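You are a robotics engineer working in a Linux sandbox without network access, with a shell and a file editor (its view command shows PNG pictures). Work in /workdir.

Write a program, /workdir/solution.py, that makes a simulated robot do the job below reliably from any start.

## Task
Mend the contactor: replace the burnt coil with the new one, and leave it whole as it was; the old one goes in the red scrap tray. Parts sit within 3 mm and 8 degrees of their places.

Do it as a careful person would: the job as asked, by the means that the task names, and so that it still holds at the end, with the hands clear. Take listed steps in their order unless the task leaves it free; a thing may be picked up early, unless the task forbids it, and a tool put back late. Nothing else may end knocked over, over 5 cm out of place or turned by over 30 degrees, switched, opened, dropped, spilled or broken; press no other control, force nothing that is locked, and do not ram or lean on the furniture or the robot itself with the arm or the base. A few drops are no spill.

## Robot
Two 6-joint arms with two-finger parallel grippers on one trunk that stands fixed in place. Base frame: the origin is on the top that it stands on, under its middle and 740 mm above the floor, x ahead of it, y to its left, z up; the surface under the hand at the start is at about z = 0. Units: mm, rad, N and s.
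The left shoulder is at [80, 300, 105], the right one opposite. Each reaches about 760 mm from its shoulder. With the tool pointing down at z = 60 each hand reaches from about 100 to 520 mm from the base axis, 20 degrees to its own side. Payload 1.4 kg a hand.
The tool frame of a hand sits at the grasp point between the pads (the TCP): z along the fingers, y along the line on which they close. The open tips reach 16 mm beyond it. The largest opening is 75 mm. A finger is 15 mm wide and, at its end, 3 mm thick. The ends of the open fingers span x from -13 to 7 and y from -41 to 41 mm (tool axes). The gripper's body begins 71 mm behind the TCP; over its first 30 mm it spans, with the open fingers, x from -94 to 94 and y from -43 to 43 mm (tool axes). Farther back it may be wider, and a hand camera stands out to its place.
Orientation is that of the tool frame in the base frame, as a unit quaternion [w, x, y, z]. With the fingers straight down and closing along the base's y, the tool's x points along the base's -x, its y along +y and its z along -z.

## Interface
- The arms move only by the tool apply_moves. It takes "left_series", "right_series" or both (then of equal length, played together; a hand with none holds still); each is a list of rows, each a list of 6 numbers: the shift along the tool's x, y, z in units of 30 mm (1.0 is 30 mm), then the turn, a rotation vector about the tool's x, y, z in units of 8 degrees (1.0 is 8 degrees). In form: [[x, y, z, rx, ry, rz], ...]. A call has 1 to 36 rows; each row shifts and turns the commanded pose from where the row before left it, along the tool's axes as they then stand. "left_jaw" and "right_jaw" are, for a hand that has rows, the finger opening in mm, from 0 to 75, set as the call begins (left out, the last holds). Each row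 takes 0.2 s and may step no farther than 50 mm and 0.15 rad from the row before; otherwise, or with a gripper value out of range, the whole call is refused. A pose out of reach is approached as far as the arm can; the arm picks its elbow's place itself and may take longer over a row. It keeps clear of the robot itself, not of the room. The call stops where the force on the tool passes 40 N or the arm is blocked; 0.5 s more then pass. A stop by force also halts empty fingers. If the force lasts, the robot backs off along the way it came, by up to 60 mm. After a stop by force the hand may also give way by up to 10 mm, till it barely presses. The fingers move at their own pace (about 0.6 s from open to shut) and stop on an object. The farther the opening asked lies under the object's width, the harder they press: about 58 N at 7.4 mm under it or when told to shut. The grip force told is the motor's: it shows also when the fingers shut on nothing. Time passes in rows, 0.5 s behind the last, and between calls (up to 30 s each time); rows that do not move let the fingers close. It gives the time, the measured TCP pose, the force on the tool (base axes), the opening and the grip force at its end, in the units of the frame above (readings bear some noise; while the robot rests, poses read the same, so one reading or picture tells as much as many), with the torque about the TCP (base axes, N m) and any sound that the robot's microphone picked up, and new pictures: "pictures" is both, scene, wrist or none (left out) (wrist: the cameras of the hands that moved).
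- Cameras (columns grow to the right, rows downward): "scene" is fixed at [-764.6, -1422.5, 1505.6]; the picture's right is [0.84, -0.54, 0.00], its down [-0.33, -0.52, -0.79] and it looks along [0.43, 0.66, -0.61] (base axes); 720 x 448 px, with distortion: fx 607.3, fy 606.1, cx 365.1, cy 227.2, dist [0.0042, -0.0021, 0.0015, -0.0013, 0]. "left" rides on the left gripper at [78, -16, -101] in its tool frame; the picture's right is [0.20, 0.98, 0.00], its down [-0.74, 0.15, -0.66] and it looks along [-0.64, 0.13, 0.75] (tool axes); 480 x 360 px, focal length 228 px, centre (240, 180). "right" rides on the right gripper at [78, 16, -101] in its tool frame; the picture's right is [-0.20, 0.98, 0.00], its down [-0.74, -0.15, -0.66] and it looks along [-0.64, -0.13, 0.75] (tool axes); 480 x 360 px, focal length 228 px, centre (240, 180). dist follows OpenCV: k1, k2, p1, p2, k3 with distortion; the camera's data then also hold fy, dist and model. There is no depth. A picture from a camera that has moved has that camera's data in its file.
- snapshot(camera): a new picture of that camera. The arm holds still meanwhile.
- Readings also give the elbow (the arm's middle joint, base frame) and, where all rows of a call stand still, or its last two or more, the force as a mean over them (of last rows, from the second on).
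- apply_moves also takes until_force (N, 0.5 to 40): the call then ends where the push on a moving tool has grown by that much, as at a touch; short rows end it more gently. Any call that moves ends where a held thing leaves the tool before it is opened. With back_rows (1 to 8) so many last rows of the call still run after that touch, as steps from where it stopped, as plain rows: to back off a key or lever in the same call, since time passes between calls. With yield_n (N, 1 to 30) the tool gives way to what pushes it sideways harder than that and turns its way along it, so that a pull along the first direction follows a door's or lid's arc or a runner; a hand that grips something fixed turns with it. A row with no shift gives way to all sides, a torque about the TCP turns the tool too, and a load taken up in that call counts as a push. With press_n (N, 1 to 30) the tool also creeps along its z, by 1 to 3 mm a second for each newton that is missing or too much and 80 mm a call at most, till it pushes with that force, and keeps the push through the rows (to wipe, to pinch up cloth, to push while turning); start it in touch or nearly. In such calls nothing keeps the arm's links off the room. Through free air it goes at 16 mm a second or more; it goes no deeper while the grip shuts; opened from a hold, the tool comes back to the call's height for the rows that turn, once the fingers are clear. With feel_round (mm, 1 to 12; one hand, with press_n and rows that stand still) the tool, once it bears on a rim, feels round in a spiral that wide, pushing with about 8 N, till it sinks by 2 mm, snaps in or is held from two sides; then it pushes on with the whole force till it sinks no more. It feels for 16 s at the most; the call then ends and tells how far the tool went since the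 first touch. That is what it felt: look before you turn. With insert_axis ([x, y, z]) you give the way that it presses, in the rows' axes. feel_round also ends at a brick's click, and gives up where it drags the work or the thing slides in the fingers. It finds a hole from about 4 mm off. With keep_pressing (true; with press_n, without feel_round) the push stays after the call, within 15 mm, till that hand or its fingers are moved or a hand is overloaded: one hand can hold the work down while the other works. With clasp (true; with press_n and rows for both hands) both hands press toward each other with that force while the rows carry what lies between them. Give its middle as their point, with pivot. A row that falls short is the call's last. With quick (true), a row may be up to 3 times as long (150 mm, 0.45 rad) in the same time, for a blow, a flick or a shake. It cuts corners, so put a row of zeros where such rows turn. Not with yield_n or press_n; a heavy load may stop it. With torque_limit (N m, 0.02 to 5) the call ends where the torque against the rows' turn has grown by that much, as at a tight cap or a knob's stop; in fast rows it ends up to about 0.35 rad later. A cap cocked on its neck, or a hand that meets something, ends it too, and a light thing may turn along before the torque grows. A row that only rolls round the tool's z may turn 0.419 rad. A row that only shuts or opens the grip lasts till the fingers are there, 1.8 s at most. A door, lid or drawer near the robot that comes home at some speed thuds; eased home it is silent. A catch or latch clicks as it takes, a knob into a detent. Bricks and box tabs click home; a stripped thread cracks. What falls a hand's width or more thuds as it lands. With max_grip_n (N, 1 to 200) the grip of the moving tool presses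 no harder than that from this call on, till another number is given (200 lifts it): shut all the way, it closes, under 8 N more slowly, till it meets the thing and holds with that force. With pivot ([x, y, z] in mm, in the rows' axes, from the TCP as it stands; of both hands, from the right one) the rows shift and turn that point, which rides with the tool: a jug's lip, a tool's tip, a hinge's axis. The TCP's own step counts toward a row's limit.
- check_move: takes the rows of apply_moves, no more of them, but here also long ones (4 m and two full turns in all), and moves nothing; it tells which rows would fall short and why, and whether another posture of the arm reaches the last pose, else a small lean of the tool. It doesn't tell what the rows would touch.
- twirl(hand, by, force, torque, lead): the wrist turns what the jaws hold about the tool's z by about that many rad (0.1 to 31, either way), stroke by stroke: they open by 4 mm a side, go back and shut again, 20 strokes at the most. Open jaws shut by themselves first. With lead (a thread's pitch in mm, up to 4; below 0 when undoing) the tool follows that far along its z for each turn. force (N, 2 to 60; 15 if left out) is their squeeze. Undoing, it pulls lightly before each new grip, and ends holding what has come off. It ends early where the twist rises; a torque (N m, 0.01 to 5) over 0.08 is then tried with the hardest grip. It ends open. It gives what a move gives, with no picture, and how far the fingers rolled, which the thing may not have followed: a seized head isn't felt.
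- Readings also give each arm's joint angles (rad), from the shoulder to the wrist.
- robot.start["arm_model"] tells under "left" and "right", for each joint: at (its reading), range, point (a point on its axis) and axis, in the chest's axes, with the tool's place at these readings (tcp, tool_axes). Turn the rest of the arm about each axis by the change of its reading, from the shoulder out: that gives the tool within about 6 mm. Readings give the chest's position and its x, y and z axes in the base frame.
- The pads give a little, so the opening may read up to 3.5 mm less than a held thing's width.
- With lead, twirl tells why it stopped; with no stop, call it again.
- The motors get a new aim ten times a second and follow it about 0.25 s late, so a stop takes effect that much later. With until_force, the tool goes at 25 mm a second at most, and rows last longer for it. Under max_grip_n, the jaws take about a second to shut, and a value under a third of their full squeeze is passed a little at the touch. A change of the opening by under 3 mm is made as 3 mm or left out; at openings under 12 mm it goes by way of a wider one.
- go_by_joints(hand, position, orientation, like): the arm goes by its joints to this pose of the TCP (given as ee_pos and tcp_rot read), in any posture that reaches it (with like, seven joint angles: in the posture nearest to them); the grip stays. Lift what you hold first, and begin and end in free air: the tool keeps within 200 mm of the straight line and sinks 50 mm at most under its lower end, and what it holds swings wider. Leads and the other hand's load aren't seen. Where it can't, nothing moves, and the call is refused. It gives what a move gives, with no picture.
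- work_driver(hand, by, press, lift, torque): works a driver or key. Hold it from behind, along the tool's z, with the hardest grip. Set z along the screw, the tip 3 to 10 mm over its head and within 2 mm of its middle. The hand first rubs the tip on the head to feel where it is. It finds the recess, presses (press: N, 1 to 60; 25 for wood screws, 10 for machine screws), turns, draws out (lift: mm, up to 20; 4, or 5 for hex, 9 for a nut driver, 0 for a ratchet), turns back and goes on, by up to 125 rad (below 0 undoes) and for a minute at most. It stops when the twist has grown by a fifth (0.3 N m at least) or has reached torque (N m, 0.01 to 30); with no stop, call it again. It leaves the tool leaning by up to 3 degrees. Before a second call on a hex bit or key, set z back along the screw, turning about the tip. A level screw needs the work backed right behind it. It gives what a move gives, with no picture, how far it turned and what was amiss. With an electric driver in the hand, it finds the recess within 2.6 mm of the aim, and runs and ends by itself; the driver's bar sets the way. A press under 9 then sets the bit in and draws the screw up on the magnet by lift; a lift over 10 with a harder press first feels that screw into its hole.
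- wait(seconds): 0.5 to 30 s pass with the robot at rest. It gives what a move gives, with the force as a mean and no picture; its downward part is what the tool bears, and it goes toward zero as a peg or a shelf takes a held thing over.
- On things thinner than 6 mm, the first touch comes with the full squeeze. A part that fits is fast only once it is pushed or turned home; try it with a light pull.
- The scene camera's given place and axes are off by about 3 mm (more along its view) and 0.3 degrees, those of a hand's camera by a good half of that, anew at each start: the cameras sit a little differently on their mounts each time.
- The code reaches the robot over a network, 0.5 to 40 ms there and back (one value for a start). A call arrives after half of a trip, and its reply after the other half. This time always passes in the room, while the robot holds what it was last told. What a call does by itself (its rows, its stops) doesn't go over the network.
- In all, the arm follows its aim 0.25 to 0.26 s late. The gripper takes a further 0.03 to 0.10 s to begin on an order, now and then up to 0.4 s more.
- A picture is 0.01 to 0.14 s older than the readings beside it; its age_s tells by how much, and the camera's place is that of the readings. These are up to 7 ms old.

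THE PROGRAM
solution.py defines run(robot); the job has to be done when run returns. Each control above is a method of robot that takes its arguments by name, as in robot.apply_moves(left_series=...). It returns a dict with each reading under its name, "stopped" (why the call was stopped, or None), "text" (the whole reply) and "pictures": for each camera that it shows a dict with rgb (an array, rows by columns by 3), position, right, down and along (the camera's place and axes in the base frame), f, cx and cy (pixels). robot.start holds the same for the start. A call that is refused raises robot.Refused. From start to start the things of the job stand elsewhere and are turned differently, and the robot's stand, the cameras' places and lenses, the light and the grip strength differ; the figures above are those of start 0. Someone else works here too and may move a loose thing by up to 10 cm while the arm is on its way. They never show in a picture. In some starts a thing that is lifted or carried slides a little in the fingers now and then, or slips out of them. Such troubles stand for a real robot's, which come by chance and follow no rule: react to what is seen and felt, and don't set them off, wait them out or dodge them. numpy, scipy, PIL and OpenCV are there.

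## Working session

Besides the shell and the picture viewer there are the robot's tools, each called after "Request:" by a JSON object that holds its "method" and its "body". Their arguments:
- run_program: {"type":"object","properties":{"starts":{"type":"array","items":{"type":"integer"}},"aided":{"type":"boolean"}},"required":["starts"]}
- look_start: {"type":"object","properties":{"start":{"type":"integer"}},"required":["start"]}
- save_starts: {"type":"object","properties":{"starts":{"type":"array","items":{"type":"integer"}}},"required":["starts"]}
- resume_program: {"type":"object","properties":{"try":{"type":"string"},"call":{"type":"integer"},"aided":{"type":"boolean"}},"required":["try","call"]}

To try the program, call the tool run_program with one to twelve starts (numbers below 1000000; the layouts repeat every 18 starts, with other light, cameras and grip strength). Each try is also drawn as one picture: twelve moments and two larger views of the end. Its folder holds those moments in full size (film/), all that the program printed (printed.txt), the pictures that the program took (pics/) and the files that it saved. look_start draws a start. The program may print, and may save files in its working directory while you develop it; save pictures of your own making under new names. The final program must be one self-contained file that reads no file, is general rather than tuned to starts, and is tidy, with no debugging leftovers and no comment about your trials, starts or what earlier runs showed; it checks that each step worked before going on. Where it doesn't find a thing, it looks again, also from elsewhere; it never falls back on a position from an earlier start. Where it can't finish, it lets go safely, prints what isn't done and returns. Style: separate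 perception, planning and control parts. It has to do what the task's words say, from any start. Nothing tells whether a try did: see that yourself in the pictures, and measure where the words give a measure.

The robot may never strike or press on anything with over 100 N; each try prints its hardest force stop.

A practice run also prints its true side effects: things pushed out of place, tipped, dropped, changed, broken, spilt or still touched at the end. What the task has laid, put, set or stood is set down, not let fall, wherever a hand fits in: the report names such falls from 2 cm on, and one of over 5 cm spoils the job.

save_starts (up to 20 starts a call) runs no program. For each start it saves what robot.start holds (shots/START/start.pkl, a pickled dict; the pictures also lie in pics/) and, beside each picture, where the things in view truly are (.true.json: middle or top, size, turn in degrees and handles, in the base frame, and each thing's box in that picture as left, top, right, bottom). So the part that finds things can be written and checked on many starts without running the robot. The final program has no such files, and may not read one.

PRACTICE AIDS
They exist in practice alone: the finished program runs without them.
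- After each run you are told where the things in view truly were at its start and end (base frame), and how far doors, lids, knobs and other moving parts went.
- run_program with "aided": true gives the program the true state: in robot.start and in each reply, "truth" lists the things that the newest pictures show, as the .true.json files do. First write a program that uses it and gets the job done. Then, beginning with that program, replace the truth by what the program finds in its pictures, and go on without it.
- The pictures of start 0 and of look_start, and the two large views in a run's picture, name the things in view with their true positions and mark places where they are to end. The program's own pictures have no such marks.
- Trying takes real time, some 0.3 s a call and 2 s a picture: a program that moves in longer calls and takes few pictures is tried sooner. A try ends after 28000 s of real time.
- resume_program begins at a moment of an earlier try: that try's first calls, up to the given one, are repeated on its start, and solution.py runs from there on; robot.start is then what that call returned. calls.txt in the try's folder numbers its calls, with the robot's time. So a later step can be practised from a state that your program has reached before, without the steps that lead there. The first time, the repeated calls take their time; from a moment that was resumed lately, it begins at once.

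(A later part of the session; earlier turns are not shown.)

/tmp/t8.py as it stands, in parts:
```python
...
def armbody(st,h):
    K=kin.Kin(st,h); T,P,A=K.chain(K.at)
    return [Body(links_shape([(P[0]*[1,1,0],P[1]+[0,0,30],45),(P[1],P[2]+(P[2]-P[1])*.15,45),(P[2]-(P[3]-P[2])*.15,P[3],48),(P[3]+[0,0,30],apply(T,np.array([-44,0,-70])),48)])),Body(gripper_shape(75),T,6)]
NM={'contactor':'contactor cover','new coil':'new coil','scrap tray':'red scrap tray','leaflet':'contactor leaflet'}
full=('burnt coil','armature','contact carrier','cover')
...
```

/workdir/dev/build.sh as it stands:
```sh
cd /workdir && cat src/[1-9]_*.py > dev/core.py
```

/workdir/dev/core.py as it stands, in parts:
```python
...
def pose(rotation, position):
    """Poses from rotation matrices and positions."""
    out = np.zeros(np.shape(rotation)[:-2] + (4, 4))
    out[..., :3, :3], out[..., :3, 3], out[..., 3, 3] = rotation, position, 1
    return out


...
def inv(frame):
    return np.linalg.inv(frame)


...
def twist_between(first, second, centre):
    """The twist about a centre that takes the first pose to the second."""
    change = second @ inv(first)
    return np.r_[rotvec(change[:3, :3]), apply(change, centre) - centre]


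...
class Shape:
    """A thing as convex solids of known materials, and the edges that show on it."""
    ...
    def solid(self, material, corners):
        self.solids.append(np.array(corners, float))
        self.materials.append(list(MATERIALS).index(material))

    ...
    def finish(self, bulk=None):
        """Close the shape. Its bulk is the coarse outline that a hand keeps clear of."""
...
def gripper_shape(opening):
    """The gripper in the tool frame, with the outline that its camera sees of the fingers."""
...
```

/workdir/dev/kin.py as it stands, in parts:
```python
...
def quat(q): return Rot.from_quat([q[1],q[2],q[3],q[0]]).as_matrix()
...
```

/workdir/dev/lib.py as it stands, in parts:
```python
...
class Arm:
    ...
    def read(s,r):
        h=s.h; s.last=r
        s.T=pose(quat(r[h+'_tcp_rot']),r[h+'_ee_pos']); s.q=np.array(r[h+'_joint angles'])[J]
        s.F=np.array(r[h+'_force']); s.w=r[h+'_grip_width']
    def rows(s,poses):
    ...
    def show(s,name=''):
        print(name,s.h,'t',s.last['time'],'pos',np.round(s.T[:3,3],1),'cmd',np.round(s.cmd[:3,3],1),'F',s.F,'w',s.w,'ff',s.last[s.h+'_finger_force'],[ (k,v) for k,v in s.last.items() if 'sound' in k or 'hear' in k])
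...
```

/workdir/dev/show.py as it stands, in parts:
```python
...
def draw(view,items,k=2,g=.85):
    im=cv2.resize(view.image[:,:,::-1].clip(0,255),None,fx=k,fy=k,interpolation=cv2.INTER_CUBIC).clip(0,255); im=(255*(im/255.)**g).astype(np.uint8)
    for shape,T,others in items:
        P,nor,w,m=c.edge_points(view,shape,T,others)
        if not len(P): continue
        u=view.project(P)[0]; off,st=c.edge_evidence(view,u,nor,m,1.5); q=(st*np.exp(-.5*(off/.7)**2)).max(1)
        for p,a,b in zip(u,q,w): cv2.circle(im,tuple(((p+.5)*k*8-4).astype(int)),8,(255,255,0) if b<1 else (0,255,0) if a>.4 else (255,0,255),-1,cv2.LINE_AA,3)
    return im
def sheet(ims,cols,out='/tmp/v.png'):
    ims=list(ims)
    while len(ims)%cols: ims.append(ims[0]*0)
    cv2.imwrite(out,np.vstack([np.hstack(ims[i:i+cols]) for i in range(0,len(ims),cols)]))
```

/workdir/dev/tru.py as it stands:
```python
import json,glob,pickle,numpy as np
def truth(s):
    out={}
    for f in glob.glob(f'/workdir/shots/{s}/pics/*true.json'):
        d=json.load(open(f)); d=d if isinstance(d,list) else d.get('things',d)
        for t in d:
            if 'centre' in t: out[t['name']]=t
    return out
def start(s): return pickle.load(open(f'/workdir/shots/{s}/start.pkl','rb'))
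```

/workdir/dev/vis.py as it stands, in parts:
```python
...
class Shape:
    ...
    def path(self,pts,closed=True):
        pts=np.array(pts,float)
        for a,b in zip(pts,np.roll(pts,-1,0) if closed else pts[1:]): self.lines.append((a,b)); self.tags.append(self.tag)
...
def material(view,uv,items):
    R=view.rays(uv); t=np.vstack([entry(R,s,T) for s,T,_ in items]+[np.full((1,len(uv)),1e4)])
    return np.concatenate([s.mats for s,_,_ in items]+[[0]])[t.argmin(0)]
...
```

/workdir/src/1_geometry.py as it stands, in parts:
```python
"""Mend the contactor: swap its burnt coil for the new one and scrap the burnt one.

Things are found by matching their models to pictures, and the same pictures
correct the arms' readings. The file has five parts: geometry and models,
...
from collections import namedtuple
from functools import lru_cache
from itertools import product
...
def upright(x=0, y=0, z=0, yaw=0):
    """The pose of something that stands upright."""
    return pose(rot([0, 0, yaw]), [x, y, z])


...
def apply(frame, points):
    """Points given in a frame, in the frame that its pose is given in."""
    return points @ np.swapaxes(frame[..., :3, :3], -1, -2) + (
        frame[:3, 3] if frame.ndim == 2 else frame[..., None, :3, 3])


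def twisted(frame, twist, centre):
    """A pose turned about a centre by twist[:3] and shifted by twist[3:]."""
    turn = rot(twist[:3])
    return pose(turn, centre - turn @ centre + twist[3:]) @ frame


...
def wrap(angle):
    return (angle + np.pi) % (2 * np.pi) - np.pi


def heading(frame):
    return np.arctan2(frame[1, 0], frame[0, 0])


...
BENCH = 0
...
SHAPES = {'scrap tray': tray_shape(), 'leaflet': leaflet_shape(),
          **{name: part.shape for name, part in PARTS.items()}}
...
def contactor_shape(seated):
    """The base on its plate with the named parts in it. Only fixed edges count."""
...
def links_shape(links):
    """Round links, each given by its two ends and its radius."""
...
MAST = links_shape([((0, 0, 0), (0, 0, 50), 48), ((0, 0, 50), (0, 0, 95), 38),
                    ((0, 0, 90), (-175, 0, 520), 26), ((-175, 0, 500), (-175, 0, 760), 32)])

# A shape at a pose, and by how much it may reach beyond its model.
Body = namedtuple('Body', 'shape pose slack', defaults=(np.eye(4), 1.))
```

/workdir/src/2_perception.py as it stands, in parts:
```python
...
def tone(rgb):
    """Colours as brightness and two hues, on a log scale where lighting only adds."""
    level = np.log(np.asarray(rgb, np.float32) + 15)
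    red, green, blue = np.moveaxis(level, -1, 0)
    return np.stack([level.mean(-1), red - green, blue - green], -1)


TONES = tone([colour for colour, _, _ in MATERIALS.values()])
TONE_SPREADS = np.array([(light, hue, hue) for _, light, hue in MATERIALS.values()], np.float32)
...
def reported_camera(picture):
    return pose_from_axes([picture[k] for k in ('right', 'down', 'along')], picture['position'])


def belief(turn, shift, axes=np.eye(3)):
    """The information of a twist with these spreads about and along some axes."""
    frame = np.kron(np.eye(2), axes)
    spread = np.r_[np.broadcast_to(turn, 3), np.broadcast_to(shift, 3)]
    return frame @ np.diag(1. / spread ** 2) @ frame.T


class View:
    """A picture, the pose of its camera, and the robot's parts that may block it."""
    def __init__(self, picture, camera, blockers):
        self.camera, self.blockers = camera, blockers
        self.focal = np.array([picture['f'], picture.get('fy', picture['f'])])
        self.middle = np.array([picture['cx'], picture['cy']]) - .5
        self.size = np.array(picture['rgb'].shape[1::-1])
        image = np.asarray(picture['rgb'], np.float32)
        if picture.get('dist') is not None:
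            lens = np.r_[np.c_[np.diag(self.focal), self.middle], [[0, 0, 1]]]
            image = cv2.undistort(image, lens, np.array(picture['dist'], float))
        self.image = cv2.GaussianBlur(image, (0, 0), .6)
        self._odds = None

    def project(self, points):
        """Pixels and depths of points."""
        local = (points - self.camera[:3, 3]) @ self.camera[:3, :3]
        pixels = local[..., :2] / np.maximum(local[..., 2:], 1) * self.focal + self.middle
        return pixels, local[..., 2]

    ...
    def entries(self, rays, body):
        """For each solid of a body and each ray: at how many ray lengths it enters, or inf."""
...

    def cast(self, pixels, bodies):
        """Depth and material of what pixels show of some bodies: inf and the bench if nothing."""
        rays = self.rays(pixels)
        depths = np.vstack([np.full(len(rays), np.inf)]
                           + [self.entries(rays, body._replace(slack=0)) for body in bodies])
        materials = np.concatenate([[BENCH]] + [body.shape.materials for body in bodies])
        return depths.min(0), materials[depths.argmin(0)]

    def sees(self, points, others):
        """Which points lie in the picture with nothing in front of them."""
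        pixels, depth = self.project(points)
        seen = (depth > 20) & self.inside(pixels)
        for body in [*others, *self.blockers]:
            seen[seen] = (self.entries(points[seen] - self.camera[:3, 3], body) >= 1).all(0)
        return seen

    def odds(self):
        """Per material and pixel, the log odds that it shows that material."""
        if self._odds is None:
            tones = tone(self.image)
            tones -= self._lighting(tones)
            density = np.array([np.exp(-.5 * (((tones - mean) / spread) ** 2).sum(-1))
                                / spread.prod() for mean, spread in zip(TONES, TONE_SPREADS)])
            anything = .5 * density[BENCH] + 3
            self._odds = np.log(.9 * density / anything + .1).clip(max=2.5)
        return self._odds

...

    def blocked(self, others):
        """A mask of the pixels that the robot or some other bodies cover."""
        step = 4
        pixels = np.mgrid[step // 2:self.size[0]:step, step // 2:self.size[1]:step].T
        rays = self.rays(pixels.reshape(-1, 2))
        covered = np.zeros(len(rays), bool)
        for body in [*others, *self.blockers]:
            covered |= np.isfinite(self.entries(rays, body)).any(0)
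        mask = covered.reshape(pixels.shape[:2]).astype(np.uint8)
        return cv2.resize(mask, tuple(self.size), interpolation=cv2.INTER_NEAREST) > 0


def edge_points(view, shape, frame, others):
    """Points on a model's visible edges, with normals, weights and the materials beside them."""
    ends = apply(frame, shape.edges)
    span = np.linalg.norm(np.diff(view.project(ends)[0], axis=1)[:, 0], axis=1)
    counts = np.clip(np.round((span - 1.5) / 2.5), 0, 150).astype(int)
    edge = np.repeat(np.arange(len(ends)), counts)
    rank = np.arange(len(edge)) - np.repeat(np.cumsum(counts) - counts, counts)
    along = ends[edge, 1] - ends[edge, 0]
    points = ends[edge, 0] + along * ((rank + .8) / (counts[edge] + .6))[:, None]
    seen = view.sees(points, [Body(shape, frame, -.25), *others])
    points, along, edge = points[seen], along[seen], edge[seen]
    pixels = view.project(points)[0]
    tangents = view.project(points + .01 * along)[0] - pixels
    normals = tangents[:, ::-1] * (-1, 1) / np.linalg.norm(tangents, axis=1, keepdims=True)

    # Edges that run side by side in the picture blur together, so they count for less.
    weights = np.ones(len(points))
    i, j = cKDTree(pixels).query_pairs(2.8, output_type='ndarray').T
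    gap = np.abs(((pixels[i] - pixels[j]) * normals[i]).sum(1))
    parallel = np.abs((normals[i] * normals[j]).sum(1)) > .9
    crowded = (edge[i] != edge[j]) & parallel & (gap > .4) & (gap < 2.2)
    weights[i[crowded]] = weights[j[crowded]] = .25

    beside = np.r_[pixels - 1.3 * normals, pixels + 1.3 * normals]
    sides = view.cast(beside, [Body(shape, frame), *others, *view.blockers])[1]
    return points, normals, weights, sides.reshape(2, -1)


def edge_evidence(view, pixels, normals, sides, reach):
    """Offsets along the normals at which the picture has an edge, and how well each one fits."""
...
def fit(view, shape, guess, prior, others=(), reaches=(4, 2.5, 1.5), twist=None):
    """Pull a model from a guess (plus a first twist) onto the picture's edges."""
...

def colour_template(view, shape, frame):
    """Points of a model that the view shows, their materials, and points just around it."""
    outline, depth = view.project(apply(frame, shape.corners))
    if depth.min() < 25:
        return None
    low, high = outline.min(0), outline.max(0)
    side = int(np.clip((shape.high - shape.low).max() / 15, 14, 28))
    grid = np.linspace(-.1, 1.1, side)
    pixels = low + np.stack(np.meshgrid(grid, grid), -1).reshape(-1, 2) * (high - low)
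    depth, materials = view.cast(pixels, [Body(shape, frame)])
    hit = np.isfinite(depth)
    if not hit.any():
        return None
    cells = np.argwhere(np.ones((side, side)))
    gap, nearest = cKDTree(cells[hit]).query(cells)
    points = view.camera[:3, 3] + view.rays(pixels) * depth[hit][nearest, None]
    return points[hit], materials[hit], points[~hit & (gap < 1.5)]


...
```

View /tmp/v.png

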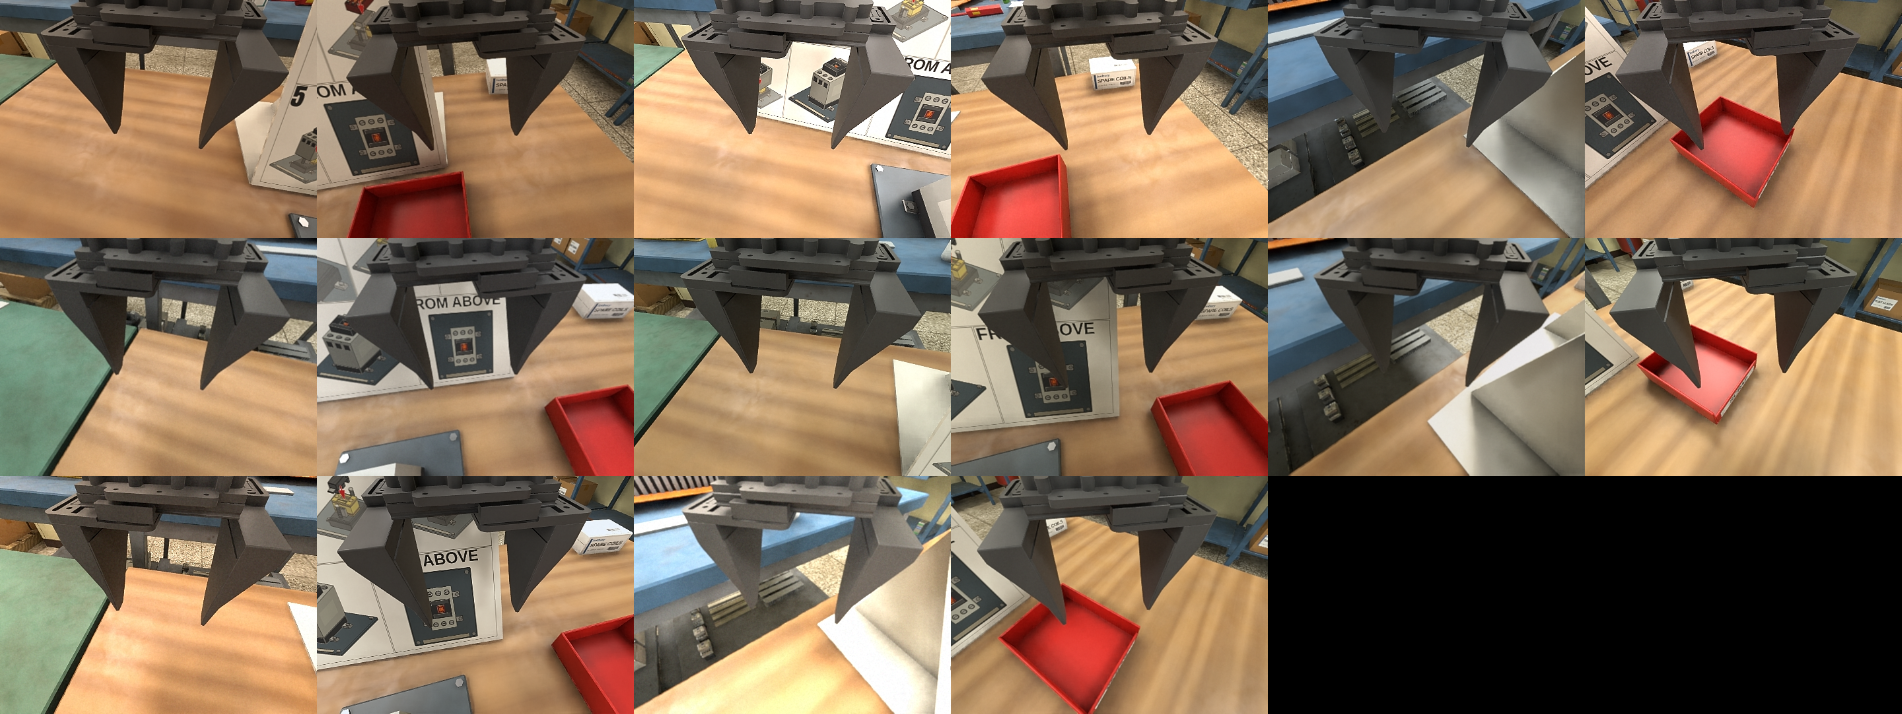

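```bash
cd /workdir; python3 - <<'E'
s=open('src/1_geometry.py').read()
a=s.index("MAST = "); b=s.index("# A shape at a pose")
s=s[:a]+'''MAST = links_shape([((0, 0, 0), (0, 0, 50), 47), ((0, 0, 50), (0, 0, 90), 36),
                    ((0, 0, 85), (-165, 0, 541), 21), ((-165, 0, 541), (-165, 0, 660), 23),
                    ((-121, -68, 661), (-121, 68, 661), 36)])

'''+s[b:]
open('src/1_geometry.py','w').write(s)
s=open('src/2_perception.py').read()
s=s.replace('''    def cast(self, pixels, bodies):
        """Depth and material of what pixels show of some bodies: inf and the bench if nothing."""
        rays = self.rays(pixels)
''','''    def cast(self, rays, bodies):
        """Depth and material of what rays meet of some bodies: inf and the bench if nothing."""
''').replace("view.cast(beside,","view.cast(view.rays(beside),")
a=s.index("    def odds(self)"); b=s.index("def edge_points")
s=s[:a]+'''    def blocked(self, others):
        """A mask of the pixels that the robot or some other bodies cover."""
        pixels = np.mgrid[2:self.size[0]:4, 2:self.size[1]:4].T
        rays = self.rays(pixels.reshape(-1, 2))
        covered = np.zeros(len(rays), bool)
        for body in [*others, *self.blockers]:
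            covered |= np.isfinite(self.entries(rays, body)).any(0)
        mask = covered.reshape(pixels.shape[:2]).astype(np.uint8)
        return cv2.resize(mask, tuple(self.size), interpolation=cv2.INTER_NEAREST) > 0

    def lighting(self):
        """The picture's brightness and colour cast, told by how the bench looks in it."""
        pixels = np.mgrid[2:self.size[0]:4, 2:self.size[1]:4].T.reshape(-1, 2)
        rays = self.rays(pixels)
        ground = self.camera[:3, 3] + rays * self.camera[2, 3] / np.maximum(-rays[:, 2:], 1e-3)
        near = (np.abs(ground[:, :2] - (250, 0)) < (300, 500)).all(1)
        tones = tone(self.image[pixels[near, 1], pixels[near, 0]]) - TONES[BENCH]
        cast = np.zeros(3)
        for spread in ((.5, .08, .1), (.4, .05, .07), (.3, .04, .05)):
            weight = np.exp(-.5 * (((tones - cast) / spread) ** 2).sum(1))
            cast = weight @ tones / (weight.sum() + 10)
        return cast.astype(np.float32)

    @cached_property
    def odds(self):
        """Per material and pixel, the log odds that the pixel shows that material."""
        tones = tone(self.image) - self.lighting()
        density = np.array([np.exp(-.5 * (((tones - mean) / spread) ** 2).sum(-1)) / spread.prod()
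                            for mean, spread in zip(TONES, TONE_SPREADS)])
        return np.log(.9 * density / (.5 * density[BENCH] + 3) + .1).clip(max=2.5)


'''+s[b:]
s=s.replace("        self._odds = None\n","")
a=s.index("def colour_template")
s=s[:a]+'''class ColourMatcher:
    """Rates places of a model by the colours that one view has there."""

    def __init__(self, view, shape, others):
        self.view, self.shape = view, shape
        self.odds = np.pad(view.odds * ~view.blocked(others), ((0, 0), (1, 1), (1, 1)))
        side = int(np.clip((shape.high - shape.low).max() / 15, 14, 28))
        self.cells = np.argwhere(np.ones((side, side)))

    def rate(self, frame, shifts):
        """Mean log odds of the model at a pose, moved by each of some small shifts."""
        eye = self.view.camera[:3, 3]
        sight = apply(frame, self.shape.centre) - eye
        across = np.linalg.svd(sight[None])[2][1:]
        corners = apply(frame, self.shape.corners) - eye
        outline = corners @ across.T / np.maximum(corners @ sight / (sight @ sight), .3)[:, None]
        spots = (self.cells / self.cells.max() * 1.2 - .1) * np.ptp(outline, axis=0)
        rays = sight + (outline.min(0) + spots) @ across
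        depth, materials = self.view.cast(rays, [Body(self.shape, frame)])
        hit = np.isfinite(depth)
        if not hit.any():
            return np.zeros(len(shifts))
        gap, nearest = cKDTree(self.cells[hit]).query(self.cells)
        points, rim = eye + rays * depth[hit][nearest, None], ~hit & (gap < 1.5)
        main = np.full(rim.sum(), np.bincount(materials[hit]).argmax())
        spill = self._odds_at(points[rim], main, shifts).clip(0).sum(0) / max(rim.sum(), 1)
        return self._odds_at(points[hit], materials[hit], shifts).mean(0) - spill / 2

    def _odds_at(self, points, materials, shifts):
        pixels, depth = self.view.project(points + shifts[:, None])
        column, row = np.clip(pixels + 1.5, 0, self.view.size + 1).astype(int).T
        return self.odds[materials[:, None], row, column] * (depth.T > 1)


def grid(step, reach):
    """Level shifts on a square grid, up to so many steps each way."""
    line = np.arange(-reach, reach + 1) * step
    return np.array([(x, y, 0) for x in line for y in line])


def search(views, shape, middle, radius, stances, others=(), count=6):
    """The places within a radius where a model's colours fit best, as (score, pose).

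    The stances are the poses about the origin in which the thing may stand or lie."""
    matchers = [ColourMatcher(view, shape, others) for view in views]
    middle, size = np.array([*middle[:2], 0]), (shape.high - shape.low).max()
    step = min(size / 10, 18)
    distance = min(np.linalg.norm(view.camera[:3, 3] - middle) for view in views)
    reach = int(np.ceil(min(max(distance / 8, size / 6, 35), radius) / step))
    tile, shifts, found = (2 * reach + 1) * step, grid(step, reach), []
    for centre in middle + grid(tile, int(radius / tile + .5)):
        near = shifts[np.linalg.norm(centre + shifts - middle, axis=1) <= radius]
        facing = [matcher for matcher in matchers if matcher.view.sees(
            centre + grid((tile + size) / 6, 3) + (0, 0, 20), ()).any()]
        for stance in stances if len(near) and facing else ():
            score = sum(matcher.rate(upright(*centre) @ stance, near) for matcher in facing)
            found.append((score.max(), upright(*centre + near[score.argmax()]) @ stance))

    places, shifts = [], grid(step / 3, 3)
    for _, frame in sorted(found, key=lambda item: -item[0])[:count]:
        trials = [twisted(frame, np.array([0, 0, turn, 0, 0, 0]), apply(frame, shape.centre))
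                  for turn in np.radians([-8, -4, 0, 4, 8])]
        score = sum(np.array([matcher.rate(trial, shifts) for trial in trials])
                    for matcher in matchers)
        turn, shift = np.unravel_index(score.argmax(), score.shape)
        places.append((score.max(), upright(*shifts[shift]) @ trials[turn]))
    return places


Sighting = namedtuple('Sighting', 'score match view')


def locate(views, shape, middle, radius, stances, others=()):
    """Find a thing on the bench by its colours, then by its edges. None if it does not show."""
    sightings = [
        Sighting(score, fit(view, shape, frame, view.prior, others, (6, 4, 2.5, 1.5)), view)
        for score, frame in search(views, shape, middle, radius, stances, others) if score > .05
        for view in views]
    return max(sightings, default=None, key=lambda s: s.score + 5 * s.match.quality
               * s.match.support / (s.match.support + 25))


def turns(degrees, base=np.eye(4)):
    """Stances made by turning one stance about the vertical."""
    return [upright(yaw=yaw) @ base for yaw in np.radians(degrees)]
'''
open('src/2_perception.py','w').write(s)
s=open('src/1_geometry.py').read().replace("import lru_cache","import cached_property, lru_cache"); open('src/1_geometry.py','w').write(s)
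E
sh dev/build.sh; cat > /tmp/t10.py <<'E'
import sys,time; sys.path.insert(0,'dev'); sys.path.insert(0,'/tmp')
from t8 import *
from multiprocessing import Pool
def one(s):
    st=start(s); tr=truth(s%18); p=st['pictures']['scene']
    V=[View(p,reported_camera(p),[Body(MAST)]+armbody(st,'left')+armbody(st,'right'))]; V[0].prior=belief((.004,.004,.1),(15,15,1))
    for h in('left','right'):
        p=st['pictures'][h]; V.append(View(p,reported_camera(p),[armbody(st,h)[1]._replace(slack=3)])); V[-1].prior=belief((.03,.03,.1),(15,15,8))
    others=[]; out=f'{s:2d}'; t0=time.time(); bad=False
    for n,mid,rad,deg in(('leaflet',(480,0),330,range(-63,64,9)),('contactor',(270,0),350,range(-90,91,15))):
        sh=contactor_shape(full) if n=='contactor' else SHAPES[n]
        r=locate(V,sh,mid,rad,turns(deg),others)
        t=tr[NM[n]]
        if r is None: out+=f' | {n[:4]} none'+' '*15; bad=True; continue
        T=r[1].pose; e=T[:2,3]-t['centre'][:2]; a=np.degrees(wrap(2*(heading(T)-np.radians(t['yaw']+90)))/2)
        b=np.abs(e).max()>16 or abs(a)>4; bad|=b
        out+=f' | v{V.index(r.view)} {r[0]:.1f} q{r[1].quality:.2f} n{r[1].support:3.0f} {e[0]:4.0f} {e[1]:4.0f} {a:4.0f}'+('!' if b else ' ')
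        others.append(Body(sh,T,2))
    return out+f' {time.time()-t0:.0f}s'
with Pool(2) as P:
    for o in P.imap(one,range(54)):
        if '!' in o or 'none' in o or int(o[:2]) in(0,1,8,32,37,44,46,53): print(o)
E
OMP_NUM_THREADS=1 python3 /tmp/t10.py
```

```text
 0 | v2 1.5 q0.70 n290    6   -4   -2  | v0 2.0 q0.70 n119   -5  -11    1  4s
 1 | v1 2.1 q0.70 n227    4    6    0  | v0 2.1 q0.79 n190    3    9    0  4s
 8 | v0 2.4 q0.68 n356    4    7    1  | v0 2.3 q0.68 n480    4    5    0  4s
14 | v1 2.9 q0.98 n 77   21   10    5! | v0 2.2 q0.63 n448    1   -2   -0  4s
32 | v1 1.7 q0.99 n 76   21    6    5! | v0 2.3 q0.73 n319    2   -2   -0  4s
34 | v2 2.8 q0.63 n243   20   -0   -3! | v0 2.3 q0.72 n366   -3    6    0  4s
37 | v1 1.1 q0.73 n230    5    6    0  | v0 1.6 q0.73 n248   -4  -14   -0  4s
44 | v0 2.5 q0.61 n284   -3   -1    0  | v0 1.2 q0.63 n246   -2   -1   -0  4s
46 | v1 1.1 q0.74 n192   -4   -4   -5! | v0 1.0 q0.74 n144   -3    5   -0  4s
50 | v1 2.2 q0.84 n 80   89  -34    4! | v0 2.2 q0.71 n445    6   -4   -0  4s
53 | v2 3.3 q0.70 n123   -4  -10   -0  | v1 1.2 q0.29 n332  268  364  -19! 4s
```

```bash
cd /workdir; sed -i 's|(s.match.support + 25)|(s.match.support + 100)|' src/2_perception.py; sh dev/build.sh; cat > /tmp/t14.py <<'E'
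import sys,time; sys.path.insert(0,'dev'); sys.path.insert(0,'/tmp')
from t8 import *
import core
V=[]
for s in range(54):
    st=start(s)
    for h in('left','right'):
        p=st['pictures'][h]; T=pose(kin.quat(st[h+'_tcp_rot']),st[h+'_ee_pos']); V.append((View(p,inv(T)@reported_camera(p),[]),75.,h))
print(V[0][0].camera.round(3),V[1][0].camera.round(3))
F=np.array([(16,0,0,2.5),(2,-10,.5,5.4),(-13,-18,1,8),(-32,-25,2,16),(-50,-32,3,25.5),(-72,-32,3,25.5)],float)
def mk(F): core.FINGER=tuple(map(tuple,F)); gripper_shape.cache_clear(); return gripper_shape(75.)
idx=[(i,j) for i in range(5) for j in(1,3)]; F0=F.copy(); tw=[np.zeros(6) for _ in V]; prior=belief(.003,2.)
for it,r in enumerate((6,5,4,3,2.5,2,1.5,1.5)):
    sh=mk(F); dE=[]
    for i,j in idx: G=F.copy(); G[i,j]+=.1; dE.append((mk(G).edges-sh.edges)/.1)
    n=len(idx)+6*len(V); H=np.zeros((n,n)); b=np.zeros(n); Q=[]
    for k,(v,w,h) in enumerate(V):
        T=twisted(np.eye(4),tw[k],np.zeros(3)); P,nor,w0,m=edge_points(v,sh,T,()); u,dep=v.project(P); o,st=edge_evidence(v,u,nor,m,r)
        pr=st*np.exp(-.5*(o/(.45*r))**2); j=pr.argmax(1); i=np.arange(len(P)); e=o[i,j]; w=w0*pr[i,j]*st[i,j]/(pr.sum(1)+.15); Q.append(w0@(st*np.exp(-.5*(o/.7)**2)).max(1)/w0.sum())
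        sl=np.c_[nor*v.focal,-(nor*(u-v.middle)).sum(1)]/dep[:,None]@v.camera[:3,:3].T
        M=apply(inv(T),P); E=sh.edges; d=E[:,1]-E[:,0]; t=np.clip(((M[:,None]-E[:,0])*d).sum(2)/(d*d).sum(1),0,1); ei=np.linalg.norm(E[:,0]+t[...,None]*d-M[:,None],axis=2).argmin(1); t=t[i,ei][:,None]
        J=np.zeros((len(P),n))
        for a,D in enumerate(dE): J[:,a]=((D[ei,0]*(1-t)+D[ei,1]*t)*sl).sum(1)
        s_=slice(len(idx)+6*k,len(idx)+6*k+6); J[:,s_]=np.c_[np.cross(P,sl),sl]; H+=J.T@(J*w[:,None]); b+=J.T@(w*e); H[s_,s_]+=prior; b[s_]-=prior@tw[k]
    for a,(i,j) in enumerate(idx): H[a,a]+=1/9; b[a]+=(F0[i,j]-F[i,j])/9
    dx=np.linalg.solve(H,b)
    for a,(i,j) in enumerate(idx): F[i,j]+=dx[a]
    tw=[t+dx[len(idx)+6*k:][:6] for k,t in enumerate(tw)]; print(it,np.percentile(Q,[5,50,95]).round(2))
print(F.round(1)); tw=np.array(tw); print(tw[::2].mean(0).round(3),tw[1::2].mean(0).round(3),tw.std(0).round(3))
sh=mk(F); show.sheet([show.draw(V[k][0],[(sh,twisted(np.eye(4),tw[k],np.zeros(3)),())],2.2)[230:700] for k in(0,5,28,33)],2)
E
python3 /tmp/t14.py
```

```text
[[   0.201   -0.739   -0.643   77.62 ]
 [   0.979    0.151    0.133  -15.416]
 [  -0.001   -0.657    0.754 -101.509]
 [   0.       0.       0.       1.   ]] [[  -0.203   -0.738   -0.644   77.617]
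 [   0.979   -0.153   -0.134   15.512]
 [   0.001   -0.658    0.753 -101.095]
 [   0.       0.       0.       1.   ]]
0 [0.04 0.11 0.22]
1 [0.11 0.23 0.36]
2 [0.15 0.32 0.51]
3 [0.17 0.38 0.55]
4 [0.22 0.39 0.57]
5 [0.25 0.4  0.58]
6 [0.26 0.41 0.59]
7 [0.25 0.42 0.59]
[[ 16.   -0.5   0.    2.4]
 [  2.  -16.9   0.5   4.9]
 [-13.  -28.8   1.    7.7]
 [-32.  -45.3   2.   15.7]
 [-50.  -33.3   3.   23.2]
 [-72.  -32.    3.   25.5]]
[-0.     0.     0.    -0.68   0.858  0.186] [-0.    -0.     0.    -0.152  0.056  0.188] [0.001 0.001 0.001 1.341 1.02  2.15 ]
```

View /tmp/v.png

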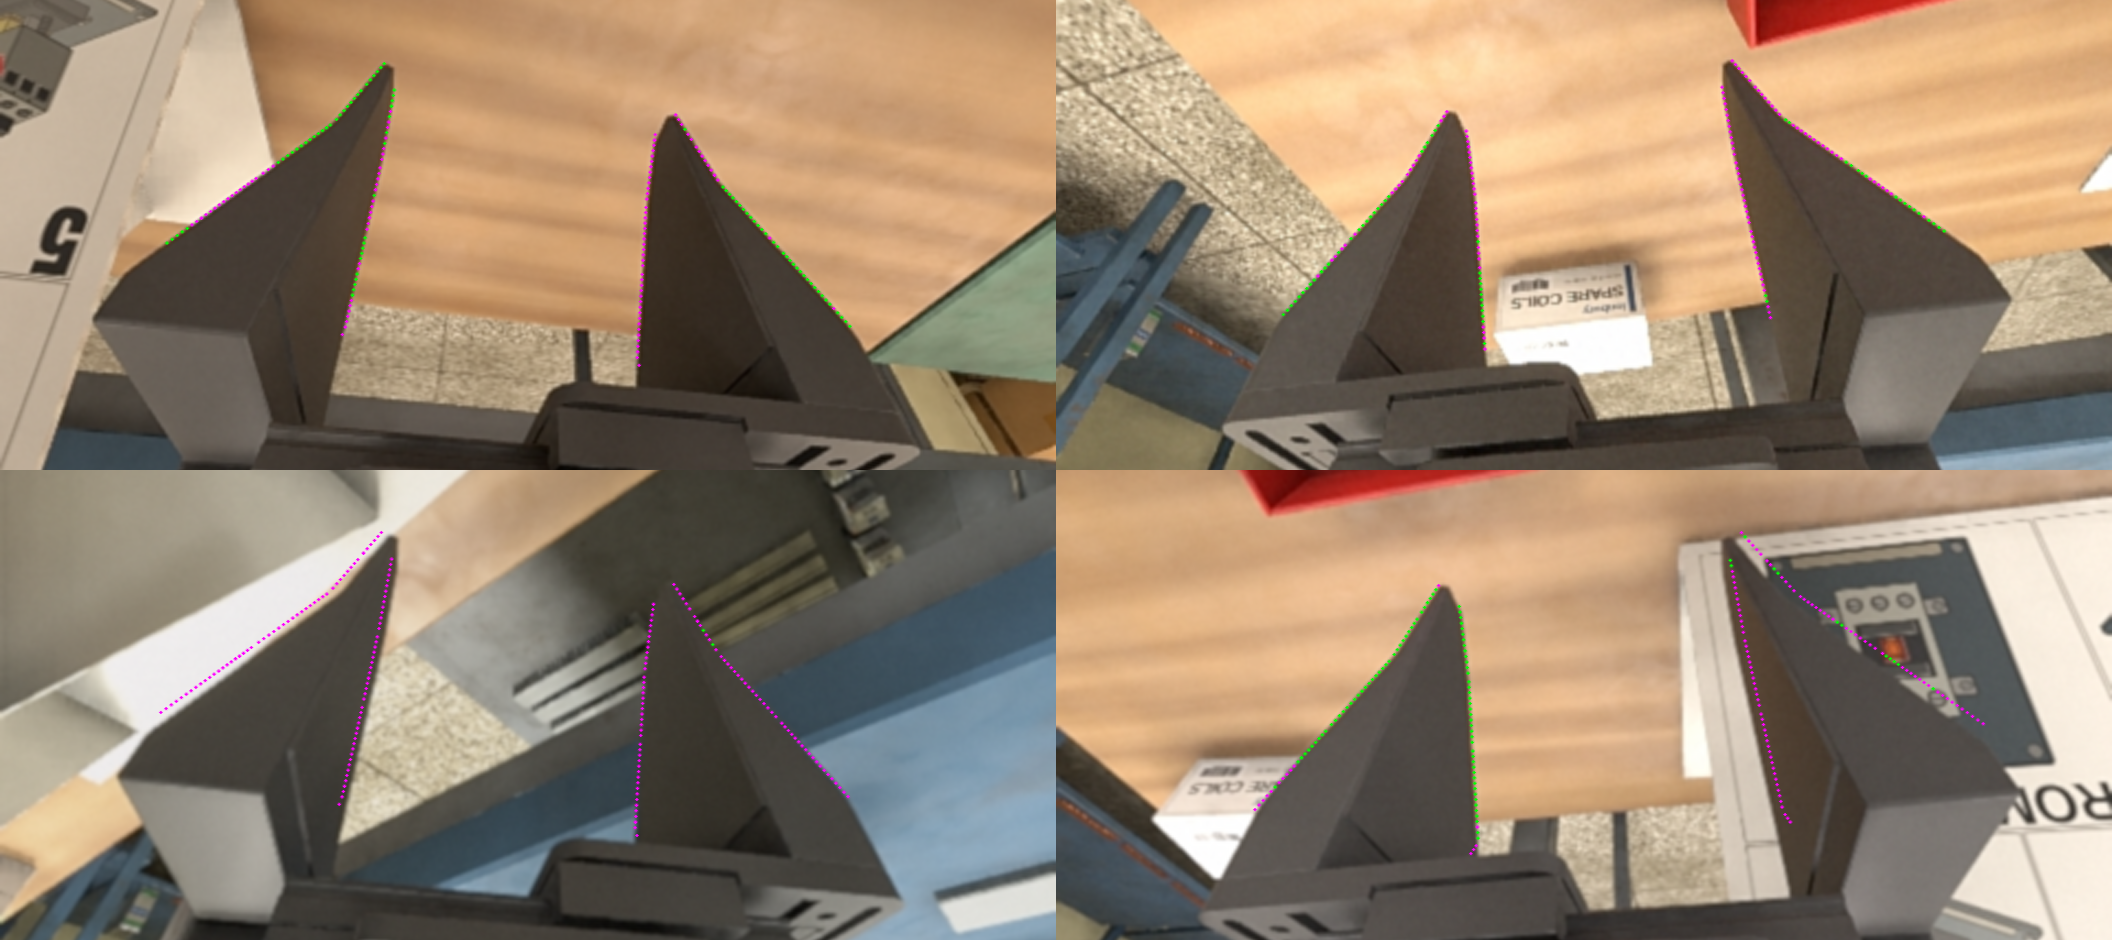

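```bash
cd /workdir; cat > /tmp/t14.py <<'E'
import sys,time,glob; sys.path.insert(0,'dev'); sys.path.insert(0,'/tmp')
from t8 import *
import core
V=[]
for s in range(54):
    st=start(s)
    for h in('left','right'):
        p=st['pictures'][h]; T=pose(kin.quat(st[h+'_tcp_rot']),st[h+'_ee_pos']); V.append((View(p,inv(T)@reported_camera(p),[]),st[h+'_grip_width'],h))
L=np.array([[(-.5,0,16),(-12,.3,6),(-29,1,-13),(-45,2,-32)],[(6.8,2.4,16),(6.8,4.9,2),(6.8,7.7,-13),(6.8,22,-46)]],float)
def mk(L,w=75.):
    sh=Shape()
    for side in(-1,1):
        M=(L+(0,w/2,0))*(1,side,1)
        for k in range(3): sh.solid('black',np.r_[M[0,k:k+2],M[1,k:k+2],M[1,k:k+2]*(1,0,1)+(0,side*w/2,0)])
        sh.line(*M[0]); sh.line(*M[1])
    return sh.finish()
idx=list(product(range(2),range(4),range(3))); L0=L.copy(); prior=belief(.003,2.); tw=[np.zeros(6) for _ in V]
for it,r in enumerate((3,3,2.5,2,2,1.5,1.5,1.5,1.5)):
    sh=mk(L); dE=[]
    if it in(0,4):
        M=[max((fit(v,sh,np.eye(4),prior,(),(4,2),np.r_[0,0,0,t]) for t in [(0,0,0),*product((-1.5,1.5),repeat=3)]),key=lambda m:m.quality) for v,w,h in V]
        tw=[twist_between(np.eye(4),m.pose,np.zeros(3)) for m in M]
    for i in idx: G=L.copy(); G[i]+=.1; dE.append((mk(G).edges-sh.edges)/.1)
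    n=len(idx)+6*len(V); H=np.zeros((n,n)); b=np.zeros(n); Q=[]
    for k,(v,w,h) in enumerate(V):
        T=twisted(np.eye(4),tw[k],np.zeros(3)); P,nor,w0,m=edge_points(v,sh,T,()); u,dep=v.project(P); o,st=edge_evidence(v,u,nor,m,r)
        pr=st*np.exp(-.5*(o/(.45*r))**2); j=pr.argmax(1); i=np.arange(len(P)); e=o[i,j]; w=w0*pr[i,j]*st[i,j]/(pr.sum(1)+.15); Q.append(w0@(st*np.exp(-.5*(o/.7)**2)).max(1)/w0.sum())
        sl=np.c_[nor*v.focal,-(nor*(u-v.middle)).sum(1)]/dep[:,None]@v.camera[:3,:3].T
        M=apply(inv(T),P); E=sh.edges; d=E[:,1]-E[:,0]; t=np.clip(((M[:,None]-E[:,0])*d).sum(2)/(d*d).sum(1),0,1); ei=np.linalg.norm(E[:,0]+t[...,None]*d-M[:,None],axis=2).argmin(1); t=t[i,ei][:,None]
        J=np.zeros((len(P),n))
        for a,D in enumerate(dE): J[:,a]=((D[ei,0]*(1-t)+D[ei,1]*t)*sl).sum(1)
        s_=slice(len(idx)+6*k,len(idx)+6*k+6); J[:,s_]=np.c_[np.cross(P,sl),sl]; H+=J.T@(J*w[:,None]); b+=J.T@(w*e); H[s_,s_]+=prior; b[s_]-=prior@tw[k]
    for a,i in enumerate(idx): sd=.1 if i[1]==0 and (i[2]==2 or i==(0,0,1) or i==(1,0,0)) else 1.5; H[a,a]+=1/sd**2; b[a]+=(L0[i]-L[i])/sd**2
    dx=np.linalg.solve(H,b)
    for a,i in enumerate(idx): L[i]+=dx[a]
    tw=[t+dx[len(idx)+6*k:][:6] for k,t in enumerate(tw)]; print(it,np.percentile(Q,[5,50,95]).round(2))
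print(L.round(1).tolist()); tw=np.array(tw); print(tw[::2].mean(0).round(3),tw[1::2].mean(0).round(3),tw.std(0).round(3),np.corrcoef(tw[:,3:].T).round(2))
pickle.dump((L,tw),open('/tmp/fing.pkl','wb'))
sh=mk(L); show.sheet([show.draw(V[k][0],[(sh,twisted(np.eye(4),tw[k],np.zeros(3)),())],2)[210:620] for k in(0,5,28,33)],2)
for s in(1,4,7,10,14,16): print(s,tw[2*s,3:].round(1),tw[2*s+1,3:].round(1))
E
python3 /tmp/t14.py
```

```text
0 [0.3  0.43 0.6 ]
1 [0.31 0.45 0.61]
2 [0.31 0.45 0.61]
3 [0.31 0.45 0.61]
4 [0.32 0.45 0.61]
5 [0.32 0.45 0.61]
6 [0.32 0.45 0.61]
7 [0.32 0.45 0.61]
8 [0.32 0.45 0.61]
[[[-1.8, -0.1, 16.0], [-12.2, -0.4, 5.5], [-28.3, 0.4, -13.0], [-45.2, 1.6, -31.7]], [[6.8, 1.6, 16.0], [6.6, 4.4, 2.5], [6.8, 6.9, -12.7], [7.0, 20.7, -46.1]]]
[-0.     0.     0.    -0.061  0.907 -0.357] [ 0.    -0.     0.    -0.021 -0.356  0.424] [0.001 0.001 0.001 1.268 1.236 1.49 ] [[ 1.   -0.07 -0.38]
 [-0.07  1.   -0.07]
 [-0.38 -0.07  1.  ]]
1 [-0.8  1.9  0.1] [-1.1  0.2  0.3]
4 [0.6 1.3 0.3] [-2.   1.   0.9]
7 [-0.6  0.4 -0.3] [ 0.9 -1.5  1.6]
10 [ 1.3  0.7 -0.6] [-2.1 -0.3  2.9]
14 [-1.4  2.5  0.8] [ 0.7  0.9 -0.2]
16 [-2.1  0.5  0.4] [-0.3 -0.9 -1.2]
```

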